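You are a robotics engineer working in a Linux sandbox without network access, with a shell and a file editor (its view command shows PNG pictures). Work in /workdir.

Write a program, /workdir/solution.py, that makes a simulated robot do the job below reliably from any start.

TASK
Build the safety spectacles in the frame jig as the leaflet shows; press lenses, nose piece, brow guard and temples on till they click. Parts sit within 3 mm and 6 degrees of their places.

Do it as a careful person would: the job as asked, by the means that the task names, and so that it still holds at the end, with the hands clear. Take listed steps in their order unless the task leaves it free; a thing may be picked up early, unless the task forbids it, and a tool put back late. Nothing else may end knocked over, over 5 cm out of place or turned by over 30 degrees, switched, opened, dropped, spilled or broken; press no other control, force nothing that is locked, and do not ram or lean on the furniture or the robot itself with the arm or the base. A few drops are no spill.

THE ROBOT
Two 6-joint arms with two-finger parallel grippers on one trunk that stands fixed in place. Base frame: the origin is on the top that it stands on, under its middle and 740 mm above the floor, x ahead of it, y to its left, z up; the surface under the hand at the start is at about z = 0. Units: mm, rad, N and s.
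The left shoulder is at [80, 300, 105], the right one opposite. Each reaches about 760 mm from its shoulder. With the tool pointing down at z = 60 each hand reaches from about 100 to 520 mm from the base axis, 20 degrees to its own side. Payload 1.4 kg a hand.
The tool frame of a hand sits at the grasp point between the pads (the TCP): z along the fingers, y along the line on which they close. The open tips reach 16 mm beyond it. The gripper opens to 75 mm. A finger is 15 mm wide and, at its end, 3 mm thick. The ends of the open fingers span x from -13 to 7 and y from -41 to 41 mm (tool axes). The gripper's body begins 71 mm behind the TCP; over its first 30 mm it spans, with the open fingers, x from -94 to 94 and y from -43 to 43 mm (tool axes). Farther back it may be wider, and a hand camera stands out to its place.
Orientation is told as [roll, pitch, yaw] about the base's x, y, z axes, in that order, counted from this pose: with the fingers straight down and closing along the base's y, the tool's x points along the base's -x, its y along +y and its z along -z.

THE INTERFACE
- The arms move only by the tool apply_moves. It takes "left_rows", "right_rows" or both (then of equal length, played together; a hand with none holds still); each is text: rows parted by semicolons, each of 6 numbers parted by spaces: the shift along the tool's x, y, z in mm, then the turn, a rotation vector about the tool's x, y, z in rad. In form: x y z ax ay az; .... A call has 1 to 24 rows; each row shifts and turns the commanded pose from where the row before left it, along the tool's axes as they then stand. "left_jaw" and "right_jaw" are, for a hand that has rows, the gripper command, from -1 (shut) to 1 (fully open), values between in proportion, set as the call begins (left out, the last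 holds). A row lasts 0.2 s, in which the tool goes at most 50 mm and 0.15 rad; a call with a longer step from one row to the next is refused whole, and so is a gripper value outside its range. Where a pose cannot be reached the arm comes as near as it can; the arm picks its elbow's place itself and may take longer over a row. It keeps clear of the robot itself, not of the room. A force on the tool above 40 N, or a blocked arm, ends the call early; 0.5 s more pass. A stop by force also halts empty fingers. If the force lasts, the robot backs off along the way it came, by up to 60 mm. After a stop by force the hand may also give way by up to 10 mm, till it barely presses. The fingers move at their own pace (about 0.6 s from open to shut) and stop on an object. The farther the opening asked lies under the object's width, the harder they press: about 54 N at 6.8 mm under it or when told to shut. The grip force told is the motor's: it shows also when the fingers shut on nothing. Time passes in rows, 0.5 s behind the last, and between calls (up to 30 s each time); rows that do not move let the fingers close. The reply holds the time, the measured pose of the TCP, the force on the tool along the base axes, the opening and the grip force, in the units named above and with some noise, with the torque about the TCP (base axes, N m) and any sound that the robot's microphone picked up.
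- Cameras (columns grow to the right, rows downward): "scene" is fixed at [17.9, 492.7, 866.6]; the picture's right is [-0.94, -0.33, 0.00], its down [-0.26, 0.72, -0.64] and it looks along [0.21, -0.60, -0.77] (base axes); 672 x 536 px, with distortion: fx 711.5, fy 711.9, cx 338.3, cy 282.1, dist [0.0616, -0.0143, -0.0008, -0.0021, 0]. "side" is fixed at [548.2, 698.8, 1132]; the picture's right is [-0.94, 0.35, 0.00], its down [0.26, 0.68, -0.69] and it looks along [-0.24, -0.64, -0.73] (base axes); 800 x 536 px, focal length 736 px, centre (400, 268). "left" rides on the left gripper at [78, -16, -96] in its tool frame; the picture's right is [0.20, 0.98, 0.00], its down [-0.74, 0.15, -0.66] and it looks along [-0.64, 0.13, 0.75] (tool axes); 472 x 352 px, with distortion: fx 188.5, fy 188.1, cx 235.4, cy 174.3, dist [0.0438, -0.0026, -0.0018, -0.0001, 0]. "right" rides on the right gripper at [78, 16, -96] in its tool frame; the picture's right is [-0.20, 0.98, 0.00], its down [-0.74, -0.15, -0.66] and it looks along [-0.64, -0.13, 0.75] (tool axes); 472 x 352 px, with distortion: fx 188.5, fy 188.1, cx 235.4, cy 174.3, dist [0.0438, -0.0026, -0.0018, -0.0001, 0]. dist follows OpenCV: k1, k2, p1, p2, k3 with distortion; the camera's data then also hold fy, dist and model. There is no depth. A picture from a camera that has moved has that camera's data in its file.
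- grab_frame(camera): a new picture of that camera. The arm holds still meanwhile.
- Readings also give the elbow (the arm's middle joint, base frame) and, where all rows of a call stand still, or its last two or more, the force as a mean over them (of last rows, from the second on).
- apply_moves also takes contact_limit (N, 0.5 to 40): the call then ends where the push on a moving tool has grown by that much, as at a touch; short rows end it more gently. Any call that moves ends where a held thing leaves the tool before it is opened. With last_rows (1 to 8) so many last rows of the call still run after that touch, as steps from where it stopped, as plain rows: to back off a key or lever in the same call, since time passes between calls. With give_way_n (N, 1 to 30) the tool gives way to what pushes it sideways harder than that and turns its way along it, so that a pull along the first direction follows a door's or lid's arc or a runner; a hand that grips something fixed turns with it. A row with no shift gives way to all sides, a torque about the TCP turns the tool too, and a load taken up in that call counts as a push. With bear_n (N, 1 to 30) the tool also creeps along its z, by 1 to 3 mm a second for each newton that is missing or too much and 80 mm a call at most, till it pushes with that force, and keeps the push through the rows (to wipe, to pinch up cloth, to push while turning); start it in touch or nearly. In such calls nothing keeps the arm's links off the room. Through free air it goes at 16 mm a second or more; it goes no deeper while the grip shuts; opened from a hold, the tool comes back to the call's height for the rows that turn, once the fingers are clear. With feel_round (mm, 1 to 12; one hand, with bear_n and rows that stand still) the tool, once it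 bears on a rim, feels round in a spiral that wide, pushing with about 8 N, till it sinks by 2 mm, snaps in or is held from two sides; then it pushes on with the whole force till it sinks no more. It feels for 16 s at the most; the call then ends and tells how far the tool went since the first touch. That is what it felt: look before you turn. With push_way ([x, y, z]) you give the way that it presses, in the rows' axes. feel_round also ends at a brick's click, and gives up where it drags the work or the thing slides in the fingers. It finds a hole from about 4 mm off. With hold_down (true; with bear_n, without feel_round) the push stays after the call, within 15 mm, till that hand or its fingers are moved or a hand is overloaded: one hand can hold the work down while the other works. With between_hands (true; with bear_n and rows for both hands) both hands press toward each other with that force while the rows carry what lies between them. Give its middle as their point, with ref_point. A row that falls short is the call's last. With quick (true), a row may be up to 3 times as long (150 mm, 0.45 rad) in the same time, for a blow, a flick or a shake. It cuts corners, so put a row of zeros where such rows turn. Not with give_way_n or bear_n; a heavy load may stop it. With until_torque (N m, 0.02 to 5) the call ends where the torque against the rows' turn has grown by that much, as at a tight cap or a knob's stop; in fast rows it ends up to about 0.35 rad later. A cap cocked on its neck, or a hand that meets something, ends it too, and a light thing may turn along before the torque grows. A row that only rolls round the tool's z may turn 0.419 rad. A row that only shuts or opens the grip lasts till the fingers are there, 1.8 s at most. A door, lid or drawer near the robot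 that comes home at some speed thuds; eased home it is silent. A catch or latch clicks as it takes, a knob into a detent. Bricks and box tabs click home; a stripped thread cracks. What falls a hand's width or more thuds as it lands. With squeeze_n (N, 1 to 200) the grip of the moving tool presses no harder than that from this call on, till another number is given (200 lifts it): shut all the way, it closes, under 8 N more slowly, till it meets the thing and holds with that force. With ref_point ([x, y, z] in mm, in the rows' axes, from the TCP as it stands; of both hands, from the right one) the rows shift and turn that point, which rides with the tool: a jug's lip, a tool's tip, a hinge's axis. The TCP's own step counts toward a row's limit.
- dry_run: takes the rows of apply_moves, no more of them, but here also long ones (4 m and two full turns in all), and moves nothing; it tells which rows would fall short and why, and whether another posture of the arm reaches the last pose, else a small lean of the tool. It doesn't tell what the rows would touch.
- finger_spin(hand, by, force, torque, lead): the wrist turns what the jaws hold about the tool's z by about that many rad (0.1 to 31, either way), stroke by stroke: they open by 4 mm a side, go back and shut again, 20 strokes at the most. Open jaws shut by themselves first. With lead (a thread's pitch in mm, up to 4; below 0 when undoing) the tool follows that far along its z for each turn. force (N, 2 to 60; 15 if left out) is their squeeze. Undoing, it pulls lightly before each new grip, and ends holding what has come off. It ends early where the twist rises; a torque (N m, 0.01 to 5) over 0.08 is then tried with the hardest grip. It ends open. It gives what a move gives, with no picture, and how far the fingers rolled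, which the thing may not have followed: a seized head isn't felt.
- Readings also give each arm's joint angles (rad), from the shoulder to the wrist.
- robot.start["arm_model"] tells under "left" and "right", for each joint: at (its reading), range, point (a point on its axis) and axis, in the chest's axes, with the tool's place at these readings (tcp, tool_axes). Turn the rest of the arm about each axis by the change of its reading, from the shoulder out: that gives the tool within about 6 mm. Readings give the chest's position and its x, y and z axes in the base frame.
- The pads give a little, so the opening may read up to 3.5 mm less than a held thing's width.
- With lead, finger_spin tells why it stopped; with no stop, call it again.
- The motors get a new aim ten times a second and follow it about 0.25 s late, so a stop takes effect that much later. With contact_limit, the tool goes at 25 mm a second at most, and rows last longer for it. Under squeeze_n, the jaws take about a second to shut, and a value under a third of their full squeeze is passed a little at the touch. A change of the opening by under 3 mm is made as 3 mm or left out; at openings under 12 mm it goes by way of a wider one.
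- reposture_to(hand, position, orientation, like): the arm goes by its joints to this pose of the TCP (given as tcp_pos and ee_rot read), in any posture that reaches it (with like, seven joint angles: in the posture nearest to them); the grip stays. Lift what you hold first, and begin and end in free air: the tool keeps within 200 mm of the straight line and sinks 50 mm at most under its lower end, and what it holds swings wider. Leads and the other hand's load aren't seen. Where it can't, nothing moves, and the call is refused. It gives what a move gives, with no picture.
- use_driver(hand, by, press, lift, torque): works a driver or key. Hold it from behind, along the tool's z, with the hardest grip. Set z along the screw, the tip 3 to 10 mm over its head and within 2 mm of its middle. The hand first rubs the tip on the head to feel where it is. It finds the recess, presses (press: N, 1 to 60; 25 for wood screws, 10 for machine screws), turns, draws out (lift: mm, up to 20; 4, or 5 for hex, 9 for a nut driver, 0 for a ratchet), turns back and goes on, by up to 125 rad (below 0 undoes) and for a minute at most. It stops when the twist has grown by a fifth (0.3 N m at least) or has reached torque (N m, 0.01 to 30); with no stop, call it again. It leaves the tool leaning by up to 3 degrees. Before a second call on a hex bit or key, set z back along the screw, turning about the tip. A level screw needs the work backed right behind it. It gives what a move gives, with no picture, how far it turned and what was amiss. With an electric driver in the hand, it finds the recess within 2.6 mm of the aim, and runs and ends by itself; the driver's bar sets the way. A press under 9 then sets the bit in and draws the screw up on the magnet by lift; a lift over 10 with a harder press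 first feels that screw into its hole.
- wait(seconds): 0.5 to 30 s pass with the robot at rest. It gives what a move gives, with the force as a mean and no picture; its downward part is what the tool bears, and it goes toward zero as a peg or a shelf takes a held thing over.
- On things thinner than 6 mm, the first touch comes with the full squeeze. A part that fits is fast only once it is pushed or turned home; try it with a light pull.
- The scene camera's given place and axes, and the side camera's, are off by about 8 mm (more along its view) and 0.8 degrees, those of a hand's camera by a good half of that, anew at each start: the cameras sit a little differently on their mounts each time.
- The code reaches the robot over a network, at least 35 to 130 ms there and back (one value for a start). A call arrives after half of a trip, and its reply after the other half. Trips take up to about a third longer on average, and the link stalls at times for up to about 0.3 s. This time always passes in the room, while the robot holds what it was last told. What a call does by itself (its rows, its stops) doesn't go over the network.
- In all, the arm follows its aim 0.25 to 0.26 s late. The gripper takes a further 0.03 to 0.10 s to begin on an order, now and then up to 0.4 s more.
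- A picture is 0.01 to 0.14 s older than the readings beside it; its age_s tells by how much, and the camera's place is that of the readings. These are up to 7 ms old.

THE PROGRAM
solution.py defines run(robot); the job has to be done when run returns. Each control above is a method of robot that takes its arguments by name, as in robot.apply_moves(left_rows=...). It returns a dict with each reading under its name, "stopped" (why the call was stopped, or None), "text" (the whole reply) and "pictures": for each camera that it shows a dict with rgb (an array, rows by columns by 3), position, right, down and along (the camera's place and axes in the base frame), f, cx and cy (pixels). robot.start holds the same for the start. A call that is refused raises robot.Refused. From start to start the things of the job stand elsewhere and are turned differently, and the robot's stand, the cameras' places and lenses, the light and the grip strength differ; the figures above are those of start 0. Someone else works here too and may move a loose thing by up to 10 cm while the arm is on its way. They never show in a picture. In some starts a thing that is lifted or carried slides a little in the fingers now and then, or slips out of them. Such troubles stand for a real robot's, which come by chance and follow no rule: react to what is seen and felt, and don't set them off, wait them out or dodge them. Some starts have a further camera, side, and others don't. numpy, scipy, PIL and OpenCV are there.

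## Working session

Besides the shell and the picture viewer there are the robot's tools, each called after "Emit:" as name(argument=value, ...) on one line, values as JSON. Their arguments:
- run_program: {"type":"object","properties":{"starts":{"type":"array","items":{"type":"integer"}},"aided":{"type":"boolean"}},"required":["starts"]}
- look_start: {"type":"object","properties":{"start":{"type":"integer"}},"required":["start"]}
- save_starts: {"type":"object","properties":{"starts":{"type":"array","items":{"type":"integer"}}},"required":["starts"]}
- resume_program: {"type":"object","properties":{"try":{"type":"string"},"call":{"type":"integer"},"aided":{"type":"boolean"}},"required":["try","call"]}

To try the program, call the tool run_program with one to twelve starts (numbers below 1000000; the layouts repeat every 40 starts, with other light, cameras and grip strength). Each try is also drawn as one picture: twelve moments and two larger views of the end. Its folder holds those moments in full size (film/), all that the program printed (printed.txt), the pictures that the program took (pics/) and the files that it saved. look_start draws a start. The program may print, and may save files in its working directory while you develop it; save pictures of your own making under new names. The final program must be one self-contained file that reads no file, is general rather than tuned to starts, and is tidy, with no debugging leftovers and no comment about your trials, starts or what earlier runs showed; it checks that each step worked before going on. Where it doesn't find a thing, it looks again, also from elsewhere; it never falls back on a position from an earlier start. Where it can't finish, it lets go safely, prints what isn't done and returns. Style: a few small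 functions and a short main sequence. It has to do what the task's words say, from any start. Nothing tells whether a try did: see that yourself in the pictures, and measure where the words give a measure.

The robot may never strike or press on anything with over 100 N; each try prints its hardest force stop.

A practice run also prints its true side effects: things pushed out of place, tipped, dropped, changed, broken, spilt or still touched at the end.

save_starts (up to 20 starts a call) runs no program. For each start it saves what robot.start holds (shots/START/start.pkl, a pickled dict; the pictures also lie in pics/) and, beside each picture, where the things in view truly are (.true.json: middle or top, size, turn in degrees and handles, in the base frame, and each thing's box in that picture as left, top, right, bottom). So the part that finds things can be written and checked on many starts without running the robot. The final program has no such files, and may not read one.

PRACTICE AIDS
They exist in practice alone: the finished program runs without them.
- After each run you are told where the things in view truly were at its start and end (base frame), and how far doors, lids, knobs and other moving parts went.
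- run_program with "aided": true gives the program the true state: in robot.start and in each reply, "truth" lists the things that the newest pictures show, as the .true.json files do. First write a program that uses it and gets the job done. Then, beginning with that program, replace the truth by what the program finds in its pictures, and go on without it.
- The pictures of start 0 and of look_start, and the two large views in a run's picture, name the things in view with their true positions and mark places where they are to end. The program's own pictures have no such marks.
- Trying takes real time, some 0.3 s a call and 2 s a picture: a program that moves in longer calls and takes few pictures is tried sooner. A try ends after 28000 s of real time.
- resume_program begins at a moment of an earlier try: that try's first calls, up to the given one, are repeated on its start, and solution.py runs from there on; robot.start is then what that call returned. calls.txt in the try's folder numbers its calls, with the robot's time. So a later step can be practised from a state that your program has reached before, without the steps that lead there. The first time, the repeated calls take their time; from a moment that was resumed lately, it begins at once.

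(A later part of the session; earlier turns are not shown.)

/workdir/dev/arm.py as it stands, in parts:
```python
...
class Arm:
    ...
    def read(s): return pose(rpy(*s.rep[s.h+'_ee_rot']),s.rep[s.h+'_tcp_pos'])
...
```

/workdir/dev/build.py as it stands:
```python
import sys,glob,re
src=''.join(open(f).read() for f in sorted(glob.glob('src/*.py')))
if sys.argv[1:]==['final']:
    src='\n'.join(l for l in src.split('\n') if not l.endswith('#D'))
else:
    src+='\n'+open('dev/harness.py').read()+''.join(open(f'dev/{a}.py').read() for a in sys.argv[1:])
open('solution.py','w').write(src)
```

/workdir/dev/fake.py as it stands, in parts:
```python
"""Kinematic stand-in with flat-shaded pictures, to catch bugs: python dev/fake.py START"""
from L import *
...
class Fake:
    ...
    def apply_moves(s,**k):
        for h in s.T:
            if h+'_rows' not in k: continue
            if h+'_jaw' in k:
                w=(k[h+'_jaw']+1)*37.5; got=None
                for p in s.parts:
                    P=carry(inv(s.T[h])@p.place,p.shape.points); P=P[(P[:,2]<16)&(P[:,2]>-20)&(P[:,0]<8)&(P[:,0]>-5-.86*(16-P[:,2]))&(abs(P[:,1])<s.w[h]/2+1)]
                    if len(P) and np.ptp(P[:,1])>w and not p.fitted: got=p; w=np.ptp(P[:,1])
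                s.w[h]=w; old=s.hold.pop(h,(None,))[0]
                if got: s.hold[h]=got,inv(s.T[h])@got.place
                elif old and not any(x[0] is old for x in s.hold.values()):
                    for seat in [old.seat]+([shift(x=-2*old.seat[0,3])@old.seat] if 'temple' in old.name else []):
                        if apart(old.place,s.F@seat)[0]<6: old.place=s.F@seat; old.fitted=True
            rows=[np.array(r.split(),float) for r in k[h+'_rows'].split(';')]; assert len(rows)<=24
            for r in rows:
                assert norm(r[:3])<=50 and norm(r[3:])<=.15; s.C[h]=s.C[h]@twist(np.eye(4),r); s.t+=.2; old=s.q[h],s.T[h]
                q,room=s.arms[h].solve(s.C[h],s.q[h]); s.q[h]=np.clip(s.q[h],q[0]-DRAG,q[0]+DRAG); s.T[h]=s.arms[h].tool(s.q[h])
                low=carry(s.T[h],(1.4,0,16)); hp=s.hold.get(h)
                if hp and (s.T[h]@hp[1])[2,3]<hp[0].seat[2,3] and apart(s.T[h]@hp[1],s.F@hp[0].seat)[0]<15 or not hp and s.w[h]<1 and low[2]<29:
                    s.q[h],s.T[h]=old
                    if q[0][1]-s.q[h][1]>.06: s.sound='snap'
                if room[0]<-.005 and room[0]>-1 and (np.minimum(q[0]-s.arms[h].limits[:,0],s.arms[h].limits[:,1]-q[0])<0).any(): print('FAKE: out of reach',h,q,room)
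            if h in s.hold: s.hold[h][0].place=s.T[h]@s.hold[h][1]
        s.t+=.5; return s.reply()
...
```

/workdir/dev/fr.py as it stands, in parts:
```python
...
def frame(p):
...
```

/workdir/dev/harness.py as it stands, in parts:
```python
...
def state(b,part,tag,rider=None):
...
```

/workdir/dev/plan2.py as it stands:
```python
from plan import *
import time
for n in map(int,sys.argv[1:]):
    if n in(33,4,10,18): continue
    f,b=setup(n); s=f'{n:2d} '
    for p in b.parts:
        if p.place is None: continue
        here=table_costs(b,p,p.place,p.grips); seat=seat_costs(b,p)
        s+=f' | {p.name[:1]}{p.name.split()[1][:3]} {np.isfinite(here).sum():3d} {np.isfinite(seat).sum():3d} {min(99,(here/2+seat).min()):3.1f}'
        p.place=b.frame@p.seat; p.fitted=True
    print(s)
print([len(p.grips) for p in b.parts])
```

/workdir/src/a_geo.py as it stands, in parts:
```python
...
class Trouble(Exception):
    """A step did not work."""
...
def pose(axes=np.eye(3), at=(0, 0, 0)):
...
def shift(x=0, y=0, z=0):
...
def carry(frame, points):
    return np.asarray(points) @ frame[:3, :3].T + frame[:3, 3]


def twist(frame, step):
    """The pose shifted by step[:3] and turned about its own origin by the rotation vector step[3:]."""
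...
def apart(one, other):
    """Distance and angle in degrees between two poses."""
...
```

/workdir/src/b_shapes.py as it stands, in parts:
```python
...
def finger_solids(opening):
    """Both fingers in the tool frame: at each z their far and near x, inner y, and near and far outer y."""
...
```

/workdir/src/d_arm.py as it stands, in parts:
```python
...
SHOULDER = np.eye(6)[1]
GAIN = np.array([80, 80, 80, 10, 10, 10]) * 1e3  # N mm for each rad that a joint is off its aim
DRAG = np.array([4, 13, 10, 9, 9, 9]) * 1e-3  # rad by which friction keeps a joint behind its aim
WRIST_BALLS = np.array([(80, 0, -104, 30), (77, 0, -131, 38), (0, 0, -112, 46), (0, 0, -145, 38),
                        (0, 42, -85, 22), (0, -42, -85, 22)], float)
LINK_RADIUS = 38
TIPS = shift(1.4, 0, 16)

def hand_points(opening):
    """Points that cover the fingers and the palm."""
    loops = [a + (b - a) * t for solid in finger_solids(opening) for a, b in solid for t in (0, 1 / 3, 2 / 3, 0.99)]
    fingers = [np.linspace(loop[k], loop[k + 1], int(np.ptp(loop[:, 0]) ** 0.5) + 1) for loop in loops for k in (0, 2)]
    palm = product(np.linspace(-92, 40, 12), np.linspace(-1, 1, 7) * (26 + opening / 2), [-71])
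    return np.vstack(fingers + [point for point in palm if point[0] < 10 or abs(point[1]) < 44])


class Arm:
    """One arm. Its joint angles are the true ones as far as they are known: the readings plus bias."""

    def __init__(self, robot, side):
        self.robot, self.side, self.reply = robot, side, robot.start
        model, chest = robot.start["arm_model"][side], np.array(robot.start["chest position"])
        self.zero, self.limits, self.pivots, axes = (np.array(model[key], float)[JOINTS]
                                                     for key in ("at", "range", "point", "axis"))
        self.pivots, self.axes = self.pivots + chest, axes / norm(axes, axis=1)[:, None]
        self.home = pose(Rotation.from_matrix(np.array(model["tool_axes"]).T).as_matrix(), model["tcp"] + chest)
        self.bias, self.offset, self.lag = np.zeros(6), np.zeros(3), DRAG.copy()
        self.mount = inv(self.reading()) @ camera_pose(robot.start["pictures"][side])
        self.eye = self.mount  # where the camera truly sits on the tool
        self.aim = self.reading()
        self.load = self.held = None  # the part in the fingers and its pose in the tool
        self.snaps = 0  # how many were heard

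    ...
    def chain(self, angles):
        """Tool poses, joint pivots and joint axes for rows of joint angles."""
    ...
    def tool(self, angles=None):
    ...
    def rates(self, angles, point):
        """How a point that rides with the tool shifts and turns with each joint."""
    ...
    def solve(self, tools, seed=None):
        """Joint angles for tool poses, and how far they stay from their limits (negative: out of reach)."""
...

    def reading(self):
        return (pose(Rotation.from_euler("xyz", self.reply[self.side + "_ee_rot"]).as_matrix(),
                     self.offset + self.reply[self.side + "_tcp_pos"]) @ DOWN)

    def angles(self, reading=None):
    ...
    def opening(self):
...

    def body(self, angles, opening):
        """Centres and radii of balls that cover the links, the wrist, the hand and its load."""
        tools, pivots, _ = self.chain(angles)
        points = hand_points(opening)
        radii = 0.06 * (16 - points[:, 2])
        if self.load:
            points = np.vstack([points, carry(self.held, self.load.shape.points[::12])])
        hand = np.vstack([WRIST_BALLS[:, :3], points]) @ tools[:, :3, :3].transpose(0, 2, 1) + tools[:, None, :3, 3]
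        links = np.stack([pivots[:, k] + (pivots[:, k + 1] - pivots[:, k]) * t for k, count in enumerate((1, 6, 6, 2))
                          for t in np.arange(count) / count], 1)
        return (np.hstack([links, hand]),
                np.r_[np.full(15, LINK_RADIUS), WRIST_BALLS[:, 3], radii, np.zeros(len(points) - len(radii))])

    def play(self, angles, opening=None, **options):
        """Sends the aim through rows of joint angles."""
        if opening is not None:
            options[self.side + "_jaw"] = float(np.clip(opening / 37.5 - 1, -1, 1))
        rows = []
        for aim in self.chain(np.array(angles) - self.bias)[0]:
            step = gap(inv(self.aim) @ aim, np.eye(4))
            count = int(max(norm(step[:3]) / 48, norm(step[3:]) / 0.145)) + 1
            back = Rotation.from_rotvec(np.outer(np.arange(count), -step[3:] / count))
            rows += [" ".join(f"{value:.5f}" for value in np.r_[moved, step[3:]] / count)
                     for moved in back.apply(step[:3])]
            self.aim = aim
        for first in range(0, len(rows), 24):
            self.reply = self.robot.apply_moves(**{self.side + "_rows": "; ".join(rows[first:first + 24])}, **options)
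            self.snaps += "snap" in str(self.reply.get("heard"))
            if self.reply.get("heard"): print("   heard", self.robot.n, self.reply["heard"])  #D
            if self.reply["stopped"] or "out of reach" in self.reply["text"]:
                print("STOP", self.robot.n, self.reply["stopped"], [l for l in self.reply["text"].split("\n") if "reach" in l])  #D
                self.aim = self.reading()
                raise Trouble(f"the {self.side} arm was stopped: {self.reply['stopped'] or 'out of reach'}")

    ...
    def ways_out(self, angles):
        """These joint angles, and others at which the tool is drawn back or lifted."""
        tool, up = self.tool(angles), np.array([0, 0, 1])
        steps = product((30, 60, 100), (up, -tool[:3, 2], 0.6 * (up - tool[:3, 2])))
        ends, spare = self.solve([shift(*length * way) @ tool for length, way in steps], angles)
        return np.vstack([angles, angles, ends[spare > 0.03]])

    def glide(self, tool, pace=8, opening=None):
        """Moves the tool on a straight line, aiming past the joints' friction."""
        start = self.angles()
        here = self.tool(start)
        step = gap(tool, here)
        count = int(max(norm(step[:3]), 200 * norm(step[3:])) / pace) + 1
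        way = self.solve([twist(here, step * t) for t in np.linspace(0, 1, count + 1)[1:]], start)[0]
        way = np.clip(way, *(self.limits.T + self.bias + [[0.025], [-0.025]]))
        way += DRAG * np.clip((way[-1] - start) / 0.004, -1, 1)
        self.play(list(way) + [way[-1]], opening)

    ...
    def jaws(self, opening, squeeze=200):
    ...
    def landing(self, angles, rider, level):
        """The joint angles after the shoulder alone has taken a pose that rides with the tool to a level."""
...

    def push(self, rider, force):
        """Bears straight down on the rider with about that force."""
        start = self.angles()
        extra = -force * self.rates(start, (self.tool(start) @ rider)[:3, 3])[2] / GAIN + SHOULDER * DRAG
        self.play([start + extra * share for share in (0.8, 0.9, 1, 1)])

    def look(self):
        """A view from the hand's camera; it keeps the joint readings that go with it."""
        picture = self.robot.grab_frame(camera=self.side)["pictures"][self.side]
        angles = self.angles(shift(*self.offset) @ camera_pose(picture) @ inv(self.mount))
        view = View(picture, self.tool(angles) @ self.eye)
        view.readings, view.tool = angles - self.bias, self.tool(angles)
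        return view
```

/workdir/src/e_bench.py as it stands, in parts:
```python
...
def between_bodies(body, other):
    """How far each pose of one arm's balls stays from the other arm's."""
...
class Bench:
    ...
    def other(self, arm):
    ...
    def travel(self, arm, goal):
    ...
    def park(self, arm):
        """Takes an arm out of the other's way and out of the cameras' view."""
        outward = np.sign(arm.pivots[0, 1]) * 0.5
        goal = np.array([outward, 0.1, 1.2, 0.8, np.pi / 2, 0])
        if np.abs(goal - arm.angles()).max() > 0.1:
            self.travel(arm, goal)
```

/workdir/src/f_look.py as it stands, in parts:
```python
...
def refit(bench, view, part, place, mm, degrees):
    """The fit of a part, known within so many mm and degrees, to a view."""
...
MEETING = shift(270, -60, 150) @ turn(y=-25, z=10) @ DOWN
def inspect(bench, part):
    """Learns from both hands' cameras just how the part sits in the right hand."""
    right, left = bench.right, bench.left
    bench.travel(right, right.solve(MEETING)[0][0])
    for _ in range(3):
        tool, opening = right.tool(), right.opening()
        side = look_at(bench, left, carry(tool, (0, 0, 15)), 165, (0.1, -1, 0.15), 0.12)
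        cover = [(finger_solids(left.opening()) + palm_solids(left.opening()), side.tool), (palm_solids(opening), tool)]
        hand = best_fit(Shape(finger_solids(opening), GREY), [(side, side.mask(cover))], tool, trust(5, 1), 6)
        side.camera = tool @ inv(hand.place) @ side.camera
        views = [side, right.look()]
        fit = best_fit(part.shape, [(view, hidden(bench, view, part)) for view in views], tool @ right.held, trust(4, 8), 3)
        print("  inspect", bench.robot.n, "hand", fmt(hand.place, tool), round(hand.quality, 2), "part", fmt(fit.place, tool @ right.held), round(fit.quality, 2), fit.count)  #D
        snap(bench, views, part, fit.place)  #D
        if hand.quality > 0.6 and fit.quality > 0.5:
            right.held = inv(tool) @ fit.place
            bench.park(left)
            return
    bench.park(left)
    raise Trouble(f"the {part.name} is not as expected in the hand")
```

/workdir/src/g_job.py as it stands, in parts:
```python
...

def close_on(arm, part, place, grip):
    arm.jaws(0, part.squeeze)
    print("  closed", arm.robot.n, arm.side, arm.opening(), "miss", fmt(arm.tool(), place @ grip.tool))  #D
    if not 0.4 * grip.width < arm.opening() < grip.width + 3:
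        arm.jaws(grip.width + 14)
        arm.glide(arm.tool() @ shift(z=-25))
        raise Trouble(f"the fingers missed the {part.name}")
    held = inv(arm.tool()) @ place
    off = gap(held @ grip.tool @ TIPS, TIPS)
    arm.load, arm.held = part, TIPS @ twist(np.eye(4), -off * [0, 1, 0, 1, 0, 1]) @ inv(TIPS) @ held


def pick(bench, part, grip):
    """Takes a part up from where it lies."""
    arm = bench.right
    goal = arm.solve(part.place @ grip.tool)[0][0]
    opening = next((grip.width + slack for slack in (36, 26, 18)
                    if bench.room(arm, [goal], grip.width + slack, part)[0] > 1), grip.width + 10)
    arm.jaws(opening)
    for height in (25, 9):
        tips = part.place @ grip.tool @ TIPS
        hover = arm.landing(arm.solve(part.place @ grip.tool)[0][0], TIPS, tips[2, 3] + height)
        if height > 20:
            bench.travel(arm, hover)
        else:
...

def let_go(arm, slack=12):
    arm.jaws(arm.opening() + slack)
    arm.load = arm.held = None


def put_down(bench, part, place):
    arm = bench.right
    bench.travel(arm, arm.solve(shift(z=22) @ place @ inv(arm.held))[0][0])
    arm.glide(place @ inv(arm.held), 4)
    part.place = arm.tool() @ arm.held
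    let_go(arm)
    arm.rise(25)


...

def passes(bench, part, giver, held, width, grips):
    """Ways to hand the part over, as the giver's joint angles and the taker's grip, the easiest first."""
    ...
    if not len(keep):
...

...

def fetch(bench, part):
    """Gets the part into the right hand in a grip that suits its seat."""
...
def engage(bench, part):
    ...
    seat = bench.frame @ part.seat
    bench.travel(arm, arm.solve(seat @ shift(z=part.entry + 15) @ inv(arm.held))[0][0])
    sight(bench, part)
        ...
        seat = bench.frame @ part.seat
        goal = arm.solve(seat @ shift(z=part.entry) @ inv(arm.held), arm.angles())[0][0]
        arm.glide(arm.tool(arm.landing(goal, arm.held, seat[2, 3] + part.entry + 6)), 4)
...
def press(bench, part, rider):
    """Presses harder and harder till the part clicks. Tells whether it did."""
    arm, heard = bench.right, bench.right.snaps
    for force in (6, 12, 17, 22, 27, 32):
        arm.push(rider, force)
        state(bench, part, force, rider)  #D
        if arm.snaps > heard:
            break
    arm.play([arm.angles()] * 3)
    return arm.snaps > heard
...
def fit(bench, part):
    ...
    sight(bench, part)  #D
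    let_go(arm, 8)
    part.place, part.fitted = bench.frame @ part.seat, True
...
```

```bash
cd /workdir && python - <<'E'
s=open('src/d_arm.py').read()
old=s[s.index("    def push(self"):s.index("    def look(self")]
new='''    def push(self, start, rider, force):
        """Bears straight down with about that force on a rider that is held up where it is at these joint angles."""
        extra = -force * self.rates(start, (self.tool(start) @ rider)[:3, 3])[2] / GAIN + SHOULDER * DRAG
        self.play([start + extra * share for share in (0.8, 0.9, 1, 1)])

'''
s=s.replace(old,new)
open('src/d_arm.py','w').write(s)
s=open('src/g_job.py').read()
s=s.replace('''    arm, heard = bench.right, bench.right.snaps
    for force in (6, 12, 17, 22, 27, 32):
        arm.push(rider, force)
        state(bench, part, force, rider)  #D
        if arm.snaps > heard:
            break
''','''    arm, heard, start = bench.right, bench.right.snaps, bench.right.angles()
    for force in (7, 13, 19, 24, 29, 34):
        arm.push(start, rider, force)
        state(bench, part, force, rider)  #D
        if arm.snaps > heard or (arm.tool(start) @ rider - arm.tool() @ rider)[2, 3] > 16:
            break
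''')
open('src/g_job.py','w').write(s)
s=open('dev/fake.py').read()
s=s.replace("if hp and (s.T[h]@hp[1])[2,3]<hp[0].seat[2,3] and apart(s.T[h]@hp[1],s.F@hp[0].seat)[0]<15 or","if hp and (s.T[h]@hp[1])[2,3]<hp[0].seat[2,3] and norm((s.T[h]@hp[1]-s.F@hp[0].seat)[:2,3])<15 or")
open('dev/fake.py','w').write(s)
E
python dev/build.py; (python dev/fake.py 0 > /tmp/f0.txt 2>&1 &  python dev/fake.py 2 > /tmp/f1.txt 2>&1; wait); grep -v "^cal\|^     \|^  frame\|^   off\|refit\|^locate\|^found" /tmp/f0.txt | cut -c1-170 | tail -n +22; grep  "TROUBLE\|FITTED\|Error\|cpu" /tmp/f1.txt
```

```text
  inspect 147 hand [-0.94  1.82 -0.08  0.18 -0.04  0.11] 1.0 part [ 0.34  0.7  -1.08  0.5  -0.41 -0.42] 1.0 181
   heard 158 snap
FITTED nose piece 1
  loose 166 brow guard [ 461.71 -163.72    3.04] [0.01 1.   0.04] 1.0 329
brow guard grips 15 53 best inf 0.665129958086916
  closed 173 right 12.465598952318356 miss [-0.36 -0.04 -0.02 -0.41 -0.24 -0.15]
TROUBLE 174 no way to pass the brow guard from hand to hand
  inspect 178 hand [-1.02 -0.09 -0.18  0.04 -0.01  0.16] 1.0 part [-0.52 -1.35 -0.34  1.23 -0.18 -0.65] 1.0 306
FAKE: out of reach right [[0.74 0.46 1.35 1.56 1.7  0.02]] [-0.03]
FAKE: out of reach right [[ 0.71  0.53  1.29  1.63  1.68 -0.07]] [-0.09]
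FAKE: out of reach right [[ 0.69  0.59  1.24  1.7   1.65 -0.17]] [-0.16]
FAKE: out of reach right [[ 0.66  0.66  1.19  1.77  1.63 -0.26]] [-0.23]
FAKE: out of reach right [[ 0.64  0.72  1.13  1.84  1.6  -0.36]] [-0.3]
FAKE: out of reach right [[ 0.61  0.79  1.08  1.9   1.58 -0.46]] [-0.37]
FAKE: out of reach right [[ 0.58  0.85  1.03  1.97  1.56 -0.55]] [-0.44]
FAKE: out of reach right [[ 0.56  0.92  0.97  2.04  1.53 -0.65]] [-0.5]
FAKE: out of reach right [[ 0.53  0.98  0.92  2.11  1.51 -0.75]] [-0.57]
FAKE: out of reach right [[ 0.51  1.05  0.87  2.18  1.49 -0.84]] [-0.64]
FAKE: out of reach right [[ 0.48  1.12  0.81  2.25  1.46 -0.94]] [-0.71]
FAKE: out of reach right [[ 0.46  1.18  0.76  2.31  1.44 -1.03]] [-0.78]
FAKE: out of reach right [[ 0.43  1.25  0.7   2.38  1.42 -1.13]] [-0.85]
FAKE: out of reach right [[ 0.41  1.31  0.65  2.45  1.39 -1.23]] [-0.92]
FAKE: out of reach right [[ 0.38  1.38  0.6   2.52  1.37 -1.32]] [-0.98]
FAKE: out of reach right [[ 0.3   1.6   0.45  1.57  1.28 -1.58]] [-0.03]
FAKE: out of reach right [[ 0.3   1.6   0.45  1.57  1.28 -1.58]] [-0.03]
FAKE: out of reach right [[ 0.3   1.6   0.45  1.58  1.28 -1.58]] [-0.05]
FAKE: out of reach right [[ 0.3   1.6   0.45  1.58  1.28 -1.58]] [-0.05]
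FAKE: out of reach right [[ 0.3   1.6   0.45  1.62  1.28 -1.58]] [-0.08]
FAKE: out of reach right [[ 0.3   1.6   0.45  1.62  1.28 -1.58]] [-0.08]
FAKE: out of reach right [[ 0.3   1.6   0.45  1.63  1.28 -1.58]] [-0.1]
FAKE: out of reach right [[ 0.3   1.6   0.45  1.63  1.28 -1.58]] [-0.1]
FAKE: out of reach right [[ 0.3   1.6   0.45  1.67  1.28 -1.58]] [-0.13]
FAKE: out of reach right [[ 0.3   1.6   0.45  1.67  1.28 -1.58]] [-0.13]
FAKE: out of reach right [[ 0.3   1.6   0.45  1.68  1.28 -1.58]] [-0.15]
FAKE: out of reach right [[ 0.3   1.6   0.45  1.68  1.28 -1.58]] [-0.15]
FAKE: out of reach right [[ 0.3   1.6   0.45  1.72  1.28 -1.58]] [-0.18]
FAKE: out of reach right [[ 0.3   1.6   0.45  1.72  1.28 -1.58]] [-0.18]
FAKE: out of reach right [[ 0.3   1.6   0.45  1.73  1.28 -1.58]] [-0.2]
FAKE: out of reach right [[ 0.3   1.6   0.45  1.73  1.28 -1.58]] [-0.2]
FAKE: out of reach right [[ 0.3   1.6   0.45  1.77  1.28 -1.58]] [-0.23]
FAKE: out of reach right [[ 0.3   1.6   0.45  1.77  1.28 -1.58]] [-0.23]
FAKE: out of reach right [[ 0.3   1.6   0.45  1.78  1.28 -1.58]] [-0.25]
FAKE: out of reach right [[ 0.3   1.6   0.45  1.78  1.28 -1.58]] [-0.25]
FAKE: out of reach right [[ 0.3   1.6   0.45  1.82  1.28 -1.58]] [-0.28]
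FAKE: out of reach right [[ 0.3   1.6   0.45  1.82  1.28 -1.58]] [-0.28]
FAKE: out of reach right [[ 0.3   1.6   0.45  1.83  1.28 -1.58]] [-0.3]
FAKE: out of reach right [[ 0.3   1.6   0.45  1.83  1.28 -1.58]] [-0.3]
FAKE: out of reach right [[ 0.3   1.6   0.45  1.87  1.28 -1.58]] [-0.33]
FAKE: out of reach right [[ 0.3   1.6   0.45  1.87  1.28 -1.58]] [-0.33]
FAKE: out of reach right [[ 0.3   1.6   0.45  1.88  1.28 -1.58]] [-0.35]
FAKE: out of reach right [[ 0.3   1.6   0.45  1.88  1.28 -1.58]] [-0.35]
FAKE: out of reach right [[ 0.3   1.6   0.45  1.92  1.28 -1.58]] [-0.38]
FAKE: out of reach right [[ 0.3   1.6   0.45  1.92  1.28 -1.58]] [-0.38]
FAKE: out of reach right [[ 0.3   1.6   0.45  1.89  1.28 -1.58]] [-0.36]
FAKE: out of reach right [[ 0.3   1.6   0.45  1.89  1.28 -1.58]] [-0.36]
FAKE: out of reach right [[ 0.3   1.6   0.45  1.93  1.28 -1.58]] [-0.4]
FAKE: out of reach right [[ 0.3   1.6   0.45  1.93  1.28 -1.58]] [-0.4]
FAKE: out of reach right [[ 0.3   1.6   0.45  1.91  1.28 -1.58]] [-0.37]
FAKE: out of reach right [[ 0.3   1.6   0.45  1.91  1.28 -1.58]] [-0.37]
FAKE: out of reach right [[ 0.3   1.6   0.45  1.95  1.28 -1.58]] [-0.41]
FAKE: out of reach right [[ 0.3   1.6   0.45  1.95  1.28 -1.58]] [-0.41]
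TROUBLE 194 the frame is not as expected
TROUBLE 194 no clear way for the right arm
Traceback (most recent call last):
  File "solution.py", line 1408, in run
    try: globals().get('main',_run)(r)
  File "solution.py", line 1383, in run
    mount(bench, part)
    ~~~~~^^^^^^^^^^^^^
  File "solution.py", line 1376, in mount
    if bench.right.load or bench.left.load: raise Trouble("stuck")  #D
<run_path>.Trouble: stuck

cpu 106 s, 58 pics
time 306.99999999999335
FITTED right lens 1
FITTED left lens 1
FITTED nose piece 1
TROUBLE 159 no way to pass the brow guard from hand to hand
TROUBLE 204 the frame is not as expected
TROUBLE 209 no way to grip the brow guard
FITTED right shield 0
FITTED left shield 0
FITTED right temple 0
TROUBLE 304 no clear way for the right arm
TROUBLE 304 no clear way for the right arm
TROUBLE 304 no clear way for the right arm
cpu 190 s, 85 pics
```

```bash
cd /workdir && python - <<'E'
s=open('src/d_arm.py').read()
old=s[s.index("def hand_points(opening):"):s.index("class Arm:")]
new='''def hand_balls(opening):
    """Centres and radii of balls that cover the wrist, the fingers and the palm."""
    loops = [a + (b - a) * t for solid in finger_solids(opening) for a, b in solid for t in (0, 1 / 3, 2 / 3, 0.99)]
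    fingers = [np.linspace(loop[k], loop[k + 1], int(np.ptp(loop[:, 0]) ** 0.5) + 1) for loop in loops for k in (0, 2)]
    palm = product(np.linspace(-92, 40, 12), np.linspace(-1, 1, 7), [-71])
    points = np.vstack(fingers + [(x, y * (26 + opening / 2 if x < 10 else 43), z) for x, y, z in palm])
    return np.vstack([WRIST_BALLS[:, :3], points]), np.r_[WRIST_BALLS[:, 3], 0.06 * (16 - points[:, 2])]


'''
s=s.replace(old,new)
old=s[s.index("    def body(self"):s.index("    def play(self")]
new='''    def body(self, angles, opening, loaded=True):
        """Centres and radii of balls that cover the links, the hand and its load."""
        tools, pivots, _ = self.chain(angles)
        points, radii = hand_balls(opening)
        load = carry(self.held, self.load.shape.points[::12]) if self.load and loaded else np.zeros((0, 3))
        links = np.stack([pivots[:, k] + (pivots[:, k + 1] - pivots[:, k]) * t for k, count in enumerate((1, 6, 6, 2))
                          for t in np.arange(count) / count], 1)
        return (np.hstack([links, carry(tools, np.vstack([points, load]))]),
                np.r_[np.full(15, LINK_RADIUS), radii, np.zeros(len(load))])

'''
s=s.replace(old,new)
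s=s.replace('''    def reading(self):''','''    def reach(self, tool):
        (angles,), (spare,) = self.solve(tool)
        if spare < 0:
            raise Trouble(f"out of the {self.side} arm's reach")
        return angles

    def reading(self):''')
s=s.replace('''        way = self.solve([twist(here, step * t) for t in np.linspace(0, 1, count + 1)[1:]], start)[0]
''','''        way, spare = self.solve([twist(here, step * t) for t in np.linspace(0, 1, count + 1)[1:]], start)
        if spare.min() < -0.25:
            raise Trouble(f"out of the {self.side} arm's reach")
''')
open('src/d_arm.py','w').write(s)
s=open('src/a_geo.py').read()
s=s.replace("    return np.asarray(points) @ frame[:3, :3].T + frame[:3, 3]\n","""    \"\"\"Points given in a frame, or in each of several frames, in the base frame.\"\"\"
    origin = frame[:, None, :3, 3] if frame.ndim > 2 else frame[:3, 3]
    return np.asarray(points) @ np.swapaxes(frame[..., :3, :3], -1, -2) + origin
""")
open('src/a_geo.py','w').write(s)
s=open('src/g_job.py').read()
old=s[s.index("def passes("):s.index("def fetch(")]
new='''def between_hands(held, width, grips):
    """How far a hand that takes a part in each of the grips stays from the hand that holds it."""
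    points, radii = hand_balls(width + 12)
    giving = points[None], radii
    tools = held @ np.array([grip.tool for grip in grips])
    room = np.zeros(len(grips))
    for each in {grip.width for grip in grips}:
        alike, (points, radii) = np.array([grip.width == each for grip in grips]), hand_balls(each + 24)
        room[alike] = np.min([between_bodies((carry(tools[alike] @ shift(z=-back), points), radii), giving)
                              for back in (0, 20)], 0)
    return room


def meeting(bench, part, giver, held, width, grip):
    """The giver's joint angles at which the other hand can best take the part in a grip, or None."""
    taker, dice = bench.other(giver), bench.dice
    places = np.array([pose(axes, MEETING[:3, 3] + dice.uniform([-30, -20, -20], [50, 80, 40]))
                       for axes in Rotation.random(4000, random_state=dice).as_matrix()])
    for arm, tool in ((giver, inv(held)), (taker, grip.tool)):
        places = places[(places @ tool)[:, :3, 2] @ np.r_[(MEETING[:3, 3] - arm.pivots[0])[:2] / 500, -0.7] > 0.3]
    if len(places):
        (giving, a), (taking, b) = giver.solve(places @ inv(held)), taker.solve(places @ grip.tool)
        waiting, c = taker.solve(places @ grip.tool @ shift(z=-35))
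        spare = np.min([a, b, c, giver.solve(places @ inv(held) @ shift(z=-35))[1]], 0)
        for k in [k for k in np.argsort(-spare) if spare[k] > 0.15][:30]:
            bare = giver.body(giving[k], width + 12, loaded=False)
            if (bench.room(taker, [taking[k], waiting[k]], grip.width + 24, part, bare).min() > 3
                    and bench.room(giver, [giving[k]], width, part, taker.body(waiting[k], 0, False))[0] > 6):
                return giving[k]
    return None


def hand_over(bench, part, giver, grip):
    taker = bench.other(giver)
    angles = meeting(bench, part, giver, giver.held, giver.opening(), grip)
    if angles is None:
        raise Trouble(f"no way to pass the {part.name} from hand to hand")
    bench.travel(giver, angles)
    taker.jaws(grip.width + 24)
    place = giver.tool() @ giver.held
    bench.travel(taker, taker.reach(place @ grip.tool @ shift(z=-35)))
    for back, mm in ((14, 6), (0, 3)):
        fit = refit(bench, taker.look(), part, place, mm, mm)
        if fit.quality < 0.5:
            raise Trouble(f"the {part.name} is not as expected in the hand")
        place = fit.place
        taker.glide(place @ grip.tool @ shift(z=-back), 5)
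    close_on(taker, part, place, grip)
    let_go(giver)
    giver.glide(giver.tool() @ shift(z=-35))


def turn_in_the_air(bench, part, costs, wanted):
    """Passes the part to the left hand and takes it back in a wanted grip."""
    plans, seconds = [], part.grips[::len(part.grips) // 600 + 1]
    for first in [part.grips[k] for k in np.argsort(costs) if costs[k] < np.inf][:4]:
        rooms = between_hands(inv(first.tool), first.width, seconds)
        for k in [k for k in bench.dice.permutation(len(seconds)) if rooms[k] > 6][:60]:
            room = np.minimum(between_hands(inv(seconds[k].tool), seconds[k].width, wanted), rooms[k])
            plans += [(first.cost + seconds[k].cost + third.cost + 30 / each + bench.dice.uniform(0, 2),
                       first, seconds[k], third) for third, each in zip(wanted, room) if each > 6]
    for _, first, second, third in sorted(plans, key=lambda plan: plan[0])[:80]:
        passes = (bench.right, first, second), (bench.left, second, third)
        if all(meeting(bench, part, arm, inv(old.tool), old.width, new) is not None for arm, old, new in passes):
            print("  plan", len(plans), _, *[f"{(g.tool @ TIPS)[:3, 3]} z{g.tool[:3, 2]} x{g.tool[:3, 0]}" for g in (first, second, third)])  #D
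            pick(bench, part, first)
            for giver, _, grip in passes:
                hand_over(bench, part, giver, grip)
            return
    raise Trouble(f"no way to turn the {part.name}")


'''
s=s.replace(old,new)
import re
s=s.replace("goal = arm.solve(part.place @ grip.tool)[0][0]","goal = arm.reach(part.place @ grip.tool)")
s=s.replace("arm.landing(arm.solve(part.place @ grip.tool)[0][0],","arm.landing(arm.reach(part.place @ grip.tool),")
s=s.replace("arm.solve(shift(z=22) @ place @ inv(arm.held))[0][0]","arm.reach(shift(z=22) @ place @ inv(arm.held))")
s=s.replace("arm.solve(seat @ shift(z=part.entry + 15) @ inv(arm.held))[0][0]","arm.reach(seat @ shift(z=part.entry + 15) @ inv(arm.held))")
s=s.replace("arm.solve(seat @ shift(z=part.entry) @ inv(arm.held), arm.angles())[0][0]","arm.reach(seat @ shift(z=part.entry) @ inv(arm.held))")
open('src/g_job.py','w').write(s)
s=open('src/f_look.py').read()
s=s.replace("right.solve(MEETING)[0][0]","right.reach(MEETING)")
open('src/f_look.py','w').write(s)
E
grep -n "hand_points" src/*.py
python dev/build.py; (python dev/fake.py 0 > /tmp/f0.txt 2>&1 &  python dev/fake.py 2 > /tmp/f1.txt 2>&1; wait); grep -v "^cal\|^     \|^  frame\|^   off\|refit\|^locate\|^found" /tmp/f0.txt | cut -c1-250 | tail -n +25 | uniq | head -40; grep  "TROUBLE\|FITTED\|Error\|cpu\|plan" /tmp/f1.txt
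```

```text
  loose 164 brow guard [ 462.14 -163.82    2.54] [ 0.   -1.   -0.03] 0.99 355
brow guard grips 12 53 best inf 0.6668865188978663
  plan 2457 3.887216182036482 [ 8.  -2.   6.4] z[ 0.  1. -0.] x[-1.  0. -0.] [-22.   0.   5.] z[0.98 0.   0.17] x[ 0.17  0.   -0.98] [17.  0.  5.] z[ 0.  0. -1.] x[-1.  0. -0.]
  closed 171 right 12.81063548993954 miss [-0.03  0.01 -0.03 -0.13 -0.38 -0.08]
TROUBLE 172 no way to pass the brow guard from hand to hand
  inspect 176 hand [-1.17  1.33 -0.07  0.11  0.05  0.14] 1.0 part [ 0.23  1.07 -0.21 -0.38  0.16 -0.48] 0.98 288
TROUBLE 177 out of the right arm's reach
  inspect 181 hand [-1.03  1.31  0.05  0.12  0.01 -0.06] 1.0 part [-0.02 -0.09  0.01  0.05  0.    0.11] 0.98 300
TROUBLE 182 out of the right arm's reach
Traceback (most recent call last):
  File "solution.py", line 1429, in run
    try: globals().get('main',_run)(r)
  File "solution.py", line 1404, in run
    mount(bench, part)
    ~~~~~^^^^^^^^^^^^^
  File "solution.py", line 1397, in mount
    if bench.right.load or bench.left.load: raise Trouble("stuck")  #D
<run_path>.Trouble: stuck

cpu 71 s, 58 pics
time 286.79999999999416
FITTED right lens 1
FITTED left lens 1
FITTED nose piece 1
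  plan 2409 3.6313031255939583 [-8.   2.   6.4] z[-0. -1.  0.] x[ 1. -0.  0.] [17.  0.  5.] z[-1.  0. -0.] x[ 0.  0. -1.] [-17.   0.   5.] z[ 0.  0. -1.] x[1. 0. 0.]
TROUBLE 161 no way to pass the brow guard from hand to hand
TROUBLE 167 out of the right arm's reach
TROUBLE 172 out of the right arm's reach
cpu 66 s, 56 pics
```

```bash
cd /workdir && python - <<'E'
s=open('src/g_job.py').read()
s=s.replace("taker.body(waiting[k], 0, False))[0] > 6","taker.body(taker.parked, 0, False))[0] > 10")
s=s.replace("""    giver.glide(giver.tool() @ shift(z=-35))
""","""    giver.glide(giver.tool() @ shift(z=-35))
    bench.park(giver)
""")
open('src/g_job.py','w').write(s)
s=open('src/e_bench.py').read()
old=s[s.index("        outward = np.sign"):]
new='''        if np.abs(arm.parked - arm.angles()).max() > 0.1:
            self.travel(arm, arm.parked)
'''
s=s.replace(old,new)
open('src/e_bench.py','w').write(s)
s=open('src/d_arm.py').read()
s=s.replace("        self.aim = self.reading()\n        self.load","        self.aim = self.reading()\n        self.parked = np.array([np.sign(self.pivots[0, 1]) * 0.5, 0.1, 1.2, 0.8, np.pi / 2, 0])\n        self.load")
open('src/d_arm.py','w').write(s)
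E
python dev/build.py; (python dev/fake.py 0 > /tmp/f0.txt 2>&1 &  python dev/fake.py 2 > /tmp/f1.txt 2>&1; wait); grep -v "^cal\|^     \|^  frame\|^   off\|refit\|^locate\|^found" /tmp/f0.txt | cut -c1-250 | tail -n +27 | uniq | head -40; grep  "TROUBLE\|FITTED\|Error\|cpu\|plan" /tmp/f1.txt
```

```text
  plan 2457 3.887216182036482 [ 8.  -2.   6.4] z[ 0.  1. -0.] x[-1.  0. -0.] [-22.   0.   5.] z[0.98 0.   0.17] x[ 0.17  0.   -0.98] [17.  0.  5.] z[ 0.  0. -1.] x[-1.  0. -0.]
  closed 171 right 12.81063548993954 miss [-0.03  0.01 -0.03 -0.13 -0.38 -0.08]
  closed 181 left 8.14655077336463 miss [ 0.77 -0.09  0.    0.    0.09 -0.06]
  closed 192 right 8.129209675328507 miss [ 0.01  0.   -0.01 -0.    0.01  0.  ]
  inspect 199 hand [-0.97  0.87 -0.13  0.04 -0.01  0.14] 1.0 part [ 0.17  0.01  0.49 -0.26  1.6  -0.34] 1.0 255
   heard 221 snap
FITTED brow guard 1
right shield grips 11 27 best 3.597470370186437 0.6548927241858539
  closed 232 right 1.6920432868182353 miss [-0.04  0.05  0.01  0.02  0.08  0.01]
  inspect 237 hand [-1.23  2.54  0.16  0.11  0.04  0.24] 1.0 part [ 0.18  0.73 -0.52 -0.27  0.23 -0.  ] 0.98 298
FITTED right shield 0
left shield grips 11 30 best 10.649160942090326 0.9154733081026255
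  closed 258 right 41.16876418065056 miss [-0.02 -0.25 -0.01  0.15  0.02 -0.01]
  inspect 263 hand [-1.43 -0.2   0.17 -0.02  0.03  0.29] 1.0 part [-0.48 -0.16 -0.88 -0.1  -0.49 -0.18] 1.0 126
FITTED left shield 0
right temple grips 17 11 best 3.062358151245836 2.0215327904721296
  closed 284 right 5.719972903128658 miss [-0.33  0.08  0.04 -0.03  0.1  -0.43]
  inspect 289 hand [-1.03  1.9   0.41  0.33 -0.13  1.03] 0.94 part [ 0.06  0.59 -0.62 -0.61  0.28  0.68] 0.99 329
FITTED right temple 0
TROUBLE 304 no clear way for the right arm
Traceback (most recent call last):
  File "solution.py", line 1429, in run
    try: globals().get('main',_run)(r)
  File "solution.py", line 1405, in run
    bench.park(bench.right)
    ~~~~~~~~~~^^^^^^^^^^^^^
  File "solution.py", line 817, in park
    self.travel(arm, arm.parked)
    ~~~~~~~~~~~^^^^^^^^^^^^^^^^^
  File "solution.py", line 808, in travel
    corners, rows = self.route(arm, goal, arm.opening()), []
  File "solution.py", line 805, in route
    raise Trouble(f"no clear way for the {arm.side} arm")
<run_path>.Trouble: no clear way for the right arm

cpu 229 s, 88 pics
time 485.3999999999855
FITTED right lens 1
FITTED left lens 1
FITTED nose piece 1
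  plan 2409 3.6313031255939583 [-8.   2.   6.4] z[-0. -1.  0.] x[ 1. -0.  0.] [17.  0.  5.] z[-1.  0. -0.] x[ 0.  0. -1.] [-17.   0.   5.] z[ 0.  0. -1.] x[1. 0. 0.]
FITTED brow guard 1
FITTED right shield 0
FITTED left shield 0
FITTED right temple 0
TROUBLE 283 no clear way for the right arm
TROUBLE 283 no clear way for the right arm
TROUBLE 283 no clear way for the right arm
cpu 204 s, 85 pics
```

```bash
cd /workdir && python - <<'E'
s=open('src/g_job.py').read()
s=s.replace('''    opening = next((grip.width + slack for slack in (36, 26, 18)
                    if bench.room(arm, [goal], grip.width + slack, part)[0] > 1), grip.width + 10)
    arm.jaws(opening)
''','''    arm.jaws(widest(bench, arm, goal, grip.width, part))
''')
s=s.replace('''def close_on(''','''def widest(bench, arm, angles, width, part):
    """The widest opening about a part that the things around leave room for."""
    return width + next((slack for slack in (40, 28, 18) if bench.room(arm, [angles], width + slack, part)[0] > 2), 10)


def close_on(''')
s=s.replace('''def let_go(arm, slack=12):
    arm.jaws(arm.opening() + slack)
    arm.load = arm.held = None
''','''def let_go(bench, arm):
    part, arm.load = arm.load, None
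    arm.jaws(widest(bench, arm, arm.angles(), arm.opening(), part))
''')
s=s.replace("    let_go(arm)\n","    let_go(bench, arm)\n").replace("let_go(giver)","let_go(bench, giver)").replace("let_go(arm, 8)","let_go(bench, arm)")
open('src/g_job.py','w').write(s)
s=open('src/d_arm.py').read()
s=s.replace("(up, -tool[:3, 2], 0.6 * (up - tool[:3, 2]))","(up, -tool[:3, 2], 0.6 * (up - tool[:3, 2]), 0.7 * (tool[:3, 0] - tool[:3, 2]))")
open('src/d_arm.py','w').write(s)
E
python dev/build.py
```

```text
(no output)
```

Emit:
run_program(starts=[0,1], aided=true)

```text
start 0: the program ran to its end; ended at 477 s after 212 calls; force stops 0; side effects: sg guard is still touched; picture: runs/017_start0/film.png
truly, at the start (base frame, mm): left side shield middle [180.0, -350.0, 29.0], turned -95.0 degrees; right side shield middle [244.0, -359.0, 29.0], turned -95.0 degrees; left safety lens middle [175.0, 3.0, 23.0], turned -87.0 degrees; right safety lens middle [245.0, 5.0, 23.0], turned -87.0 degrees; nose piece middle [253.0, -243.0, 6.0], turned 81.0 degrees; brow guard middle [463.0, -164.0, 4.0], turned -119.0 degrees; click temple middle [321.0, -365.0, 68.0], turned 85.0 degrees; click temple middle [386.0, -371.0, 68.0], turned 85.0 degrees; right frame hinge middle [366.0, -254.0, 42.0], turned to 0.0 degrees (shut 0.0, open 80.0); tinted blank middle [363.0, 197.0, 24.0], turned -70.0 degrees; tinted blank middle [448.0, 197.0, 24.0], turned -140.0 degrees; frame front middle [351.0, -185.0, 28.0], turned -90.0 degrees; blank board middle [373.0, 163.0, 10.0], turned -90.0 degrees; peg board middle [287.0, -362.0, 10.0], turned -95.0 degrees; tinted blank middle [278.0, 197.0, 24.0], turned -10.0 degrees; left frame hinge middle [366.0,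 -116.0, 42.0], turned to 0.0 degrees (shut 0.0, open 80.0)
truly, at the end (base frame, mm): left side shield middle [180.0, -350.0, 29.0], turned -95.0 degrees; right side shield middle [244.0, -359.0, 29.0], turned -95.0 degrees; left safety lens middle [348.0, -150.0, 27.0], turned -89.0 degrees; right safety lens middle [248.0, 3.0, 23.0], turned -113.0 degrees; nose piece middle [253.0, -243.0, 6.0], turned 81.0 degrees; brow guard middle [283.0, -58.0, 147.0], turned 11.0 degrees; click temple middle [321.0, -365.0, 68.0], turned 85.0 degrees; click temple middle [386.0, -371.0, 68.0], turned 85.0 degrees; left frame hinge middle [366.0, -116.0, 42.0], turned to 0.0 degrees (shut 0.0, open 80.0); lens board middle [265.0, 7.0, 10.0], turned -87.0 degrees; frame front middle [351.0, -185.0, 28.0], turned -90.0 degrees; edging block middle [263.0, 120.0, 16.0], turned -90.0 degrees; edging block middle [308.0, 120.0, 16.0], turned -90.0 degrees; edging block middle [353.0, 120.0, 16.0], turned -90.0 degrees; right frame hinge middle [366.0, -254.0, 42.0], turned to 0.0 degrees (shut 0.0, open 80.0); blank board middle [373.0, 163.0, 10.0], turned -90.0 degrees
truly, parts that move: right frame hinge turns from 0 (shut) to 80 (open) degrees: 0 at the start, 0 to 0 on the way, 0 at the end; left frame hinge turns from 0 (shut) to 80 (open) degrees: 0 at the start, 0 to 0 on the way, 0 at the end
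011/166
  loose 157 brow guard [ 464.94 -165.97    9.44] [-0.02  0.99 -0.12] 0.49 213
locate brow guard 0.93/0.028/150 0.92/0.028/149 0.66/0.025/103 0.64/0.025/101
  loose 161 brow guard [ 470.19 -167.26   -7.01] [ 0.09 -0.4  -0.91] 0.76 253
brow guard grips 0 66 best inf 0.6194825952704368
TROUBLE 161 no way to grip the brow guard
locate brow guard 0.66/0.013/116 0.66/0.014/116 0.56/0.028/98 0.55/0.028/97
  loose 165 brow guard [ 464.13 -163.71    5.07] [ 0.01 -0.98 -0.18] 0.74 348
brow guard grips 19 66 best inf 0.6194825952704368
  plan 3142 3.769571888558615 [ 8.  -2.   6.4] z[ 0.  1. -0.] x[-1.  0. -0.] [-17.   0.   5.] z[0.87 0.   0.5 ] x[ 0.5   0.   -0.87] [17.  0.  5.] z[ 0.  0. -1.] x[1. 0. 0.]
  refit 168 brow guard [ 0.26  2.54 -2.11 -2.93  0.49 -0.1 ] 0.75 173
  refit 170 brow guard [ 0.4   0.31  1.5  -0.04 -0.06 -1.01] 0.55 115
     line 2 [ 0.04 -0.31  0.4 ] [ 4.   14.06 10.   15.59  9.89 11.17]
  closed 178 right 11.3 miss [ 0.45 -0.65 -2.55 -0.94 -0.06  0.33]
  refit 184 brow guard [ 4.36  4.92  1.4   2.02 -1.62  1.58] 0.72 163
  refit 186 brow guard [ 1.54  1.2   2.49 -4.07  1.68 -0.22] 0.73 219
  closed 188 left 7.5 miss [4.14 0.44 1.2  0.54 0.9  0.4 ]
  refit 195 brow guard [-7.55 -5.41  0.54  3.4   0.27  1.08] 0.93 75
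  refit 197 brow guard [-0.19  2.29 -0.08 -0.79 -0.1  -0.42] 0.88 57
  closed 199 right 7.2 miss [ 1.41 -0.16 -0.93  0.24  0.44  0.3 ]
  inspect 206 hand [-4.88  0.84  7.68  0.17  0.63  0.18] 0.77 part [ 1.45  1.63  7.75  4.1   2.03 -2.33] 0.75 166
STOP 207 None ['left hand out of reach, approached as far as the arm can: row 7 (row 7: the arm would meet the other arm; short by 23.0 mm and 0.105 rad)']
TROUBLE 207 the left arm was stopped: out of reach
  inspect 211 hand [-1.8   1.68  5.43  0.04  0.5   0.25] 0.66 part [-0.31  1.   -0.05  3.22  0.03 -0.54] 0.83 253
STOP 212 None ['left hand out of reach, approached as far as the arm can: row 5 (row 5: the arm would meet the other arm; short by 13.0 mm and 0.052 rad)']
TROUBLE 212 the left arm was stopped: out of reach
Traceback (most recent call last):
  File "solution.py", line 1432, in run
    try: globals().get('main',_run)(r)
         ~~~~~~~~~~~~~~~~~~~~~~~~~~^^^
  File "solution.py", line 1407, in run
    mount(bench, part)
    ~~~~~^^^^^^^^^^^^^
  File "solution.py", line 1400, in mount
    if bench.right.load or bench.left.load: raise Trouble("stuck")  #D
                                            ^^^^^^^^^^^^^^^^^^^^^^
<run_path>.Trouble: stuck

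cpu 121 s, 56 pics

start 1: the program ran to its end; ended at 1246 s after 805 calls; force stops 0; side effects: sg guard is still touched; picture: runs/017_start1/film.png
truly, at the start (base frame, mm): left side shield middle [178.0, -395.0, 29.0], turned -87.0 degrees; right side shield middle [243.0, -395.0, 29.0], turned -87.0 degrees; left safety lens middle [306.0, 15.0, 23.0], turned -85.0 degrees; right safety lens middle [375.0, 19.0, 23.0], turned -85.0 degrees; nose piece middle [460.0, -294.0, 6.0], turned -39.0 degrees; brow guard middle [193.0, -77.0, 4.0], turned -76.0 degrees; click temple middle [320.0, -390.0, 68.0], turned 93.0 degrees; click temple middle [385.0, -387.0, 68.0], turned 93.0 degrees; right frame hinge middle [366.0, -254.0, 42.0], turned to 0.0 degrees (shut 0.0, open 80.0); tinted blank middle [363.0, 197.0, 24.0], turned -70.0 degrees; tinted blank middle [448.0, 197.0, 24.0], turned -140.0 degrees; frame front middle [351.0, -185.0, 28.0], turned -90.0 degrees; blank board middle [373.0, 163.0, 10.0], turned -90.0 degrees; tinted blank middle [278.0, 197.0, 24.0], turned -10.0 degrees; peg board middle [287.0, -391.0, 10.0], turned -87.0 degrees; left frame hinge middle [366.0, -116.0, 42.0], turned to 0.0 degrees (shut 0.0, open 80.0)
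truly, at the end (base frame, mm): left side shield middle [178.0, -395.0, 29.0], turned -87.0 degrees; right side shield middle [243.0, -395.0, 29.0], turned -87.0 degrees; left safety lens middle [347.0, -150.0, 29.0], turned -87.0 degrees; right safety lens middle [349.0, -220.0, 29.0], turned -90.0 degrees; nose piece middle [460.0, -294.0, 6.0], turned -39.0 degrees; brow guard middle [365.0, -178.0, 47.0], turned 92.0 degrees; click temple middle [320.0, -390.0, 68.0], turned 93.0 degrees; click temple middle [385.0, -387.0, 68.0], turned 93.0 degrees; frame front middle [351.0, -185.0, 28.0], turned -89.0 degrees; right frame hinge middle [367.0, -253.0, 42.0], turned to 0.0 degrees (shut 0.0, open 80.0); left frame hinge middle [365.0, -116.0, 42.0], turned to 0.0 degrees (shut 0.0, open 80.0); peg board middle [287.0, -391.0, 10.0], turned -87.0 degrees; lens board middle [395.0, 21.0, 10.0], turned -85.0 degrees; leaflet middle [643.0, -184.0, 133.0], turned -90.0 degrees; edging block middle [353.0, 120.0, 16.0], turned -90.0 degrees; edging block middle [308.0, 120.0, 16.0], turned -90.0 degrees
truly, parts that move: right frame hinge turns from 0 (shut) to 80 (open) degrees: 0 at the start, 0 to 0 on the way, 0 at the end; left frame hinge turns from 0 (shut) to 80 (open) degrees: 0 at the start, 0 to 0 on the way, 0 at the end
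1.89 -6.55  0.37]
     line 9 [ 0.95 -6.95 -0.24] [ 4.   25.   10.   25.   25.    2.75]
  frame 740 [ 347.11 -182.35   -1.44   -0.44    0.28  -88.99] 0.91 145
   off [ -6.96  -1.41   7.81   3.32 -10.71   0.06]
     landed 741 [ -8.08  -1.33   7.17   3.17 -10.59   0.26] F [-2.4, -2.6, 8.3] w 7.6
     landed 742 [ -8.4   -1.31   6.95   2.67 -10.77   0.33] F [-2.8, -2.8, 7.6] w 7.6
  frame 743 [ 347.39 -181.     -2.19   -0.39    0.35  -88.92] 0.85 139
   off [ -7.07  -1.61   7.68   2.67 -10.84   0.26]
     line 6 [ 0.52  0.08 -0.29] [ 4.   25.   10.   13.46 14.05  2.75]
  frame 752 [ 347.09 -181.41   -1.35   -0.3     0.51  -88.82] 0.99 147
   off [ 0.62  0.76  8.37  1.2  -2.05  0.16]
     line 9 [ 0.15 -0.83 -0.21] [ 4.   25.   10.    8.81 12.73  6.06]
  frame 763 [ 347.11 -181.81   -1.47   -0.3     0.5   -88.79] 1.0 157
   off [-0.64  0.31  5.97  1.64 -4.76  0.1 ]
     landed 764 [-1.24 -0.19  4.72  1.41 -4.71  0.15] F [-2.7, -1.5, 3.7] w 7.6
     landed 765 [-1.34 -0.21  4.52  1.42 -4.7   0.2 ] F [-3.3, -2.1, 7.2] w 7.6
  frame 766 [ 346.94 -180.83   -2.24   -0.22    0.58  -88.77] 1.0 159
   off [-0.4  -0.07  5.3   1.41 -4.8   0.18]
     line 9 [-0.01 -0.5  -0.12] [ 4.   25.   10.   11.06 11.18 10.03]
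  frame 779 [ 347.1  -181.39   -1.23   -0.31    0.58  -88.93] 0.97 183
   off [-2.51  0.36  6.93  1.67 -2.86  0.38]
     line 9 [ 1.21 -3.83 -0.6 ] [ 4.   25.   10.   12.78 24.58  7.56]
  frame 790 [ 347.03 -182.     -1.56   -0.28    0.5   -89.12] 0.88 245
   off [-6.21 -1.59  5.64  1.62 -4.29  0.35]
     line 9 [ 1.61 -4.74 -0.38] [ 4.   25.   10.   14.44 25.    6.87]
  frame 801 [ 347.55 -181.9    -1.41   -0.35    0.49  -89.05] 0.86 142
   off [-6.13 -1.55  7.14  3.5  -8.51  0.33]
     landed 802 [-6.83 -1.54  6.37  3.34 -8.45  0.43] F [-2.4, -2.5, 5.0] w 7.6
     landed 803 [-7.12 -1.45  6.18  3.22 -8.46  0.36] F [-2.5, -2.1, 6.7] w 7.6
  frame 804 [ 347.47 -180.85   -2.19   -0.11    0.62  -89.05] 0.86 131
   off [-6.2  -1.35  6.91  3.15 -8.7   0.37]
TROUBLE 805 the brow guard does not find its seat
Traceback (most recent call last):
  File "solution.py", line 1432, in run
    try: globals().get('main',_run)(r)
         ~~~~~~~~~~~~~~~~~~~~~~~~~~^^^
  File "solution.py", line 1407, in run
    mount(bench, part)
    ~~~~~^^^^^^^^^^^^^
  File "solution.py", line 1400, in mount
    if bench.right.load or bench.left.load: raise Trouble("stuck")  #D
                                            ^^^^^^^^^^^^^^^^^^^^^^
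<run_path>.Trouble: stuck

cpu 132 s, 143 pics
```

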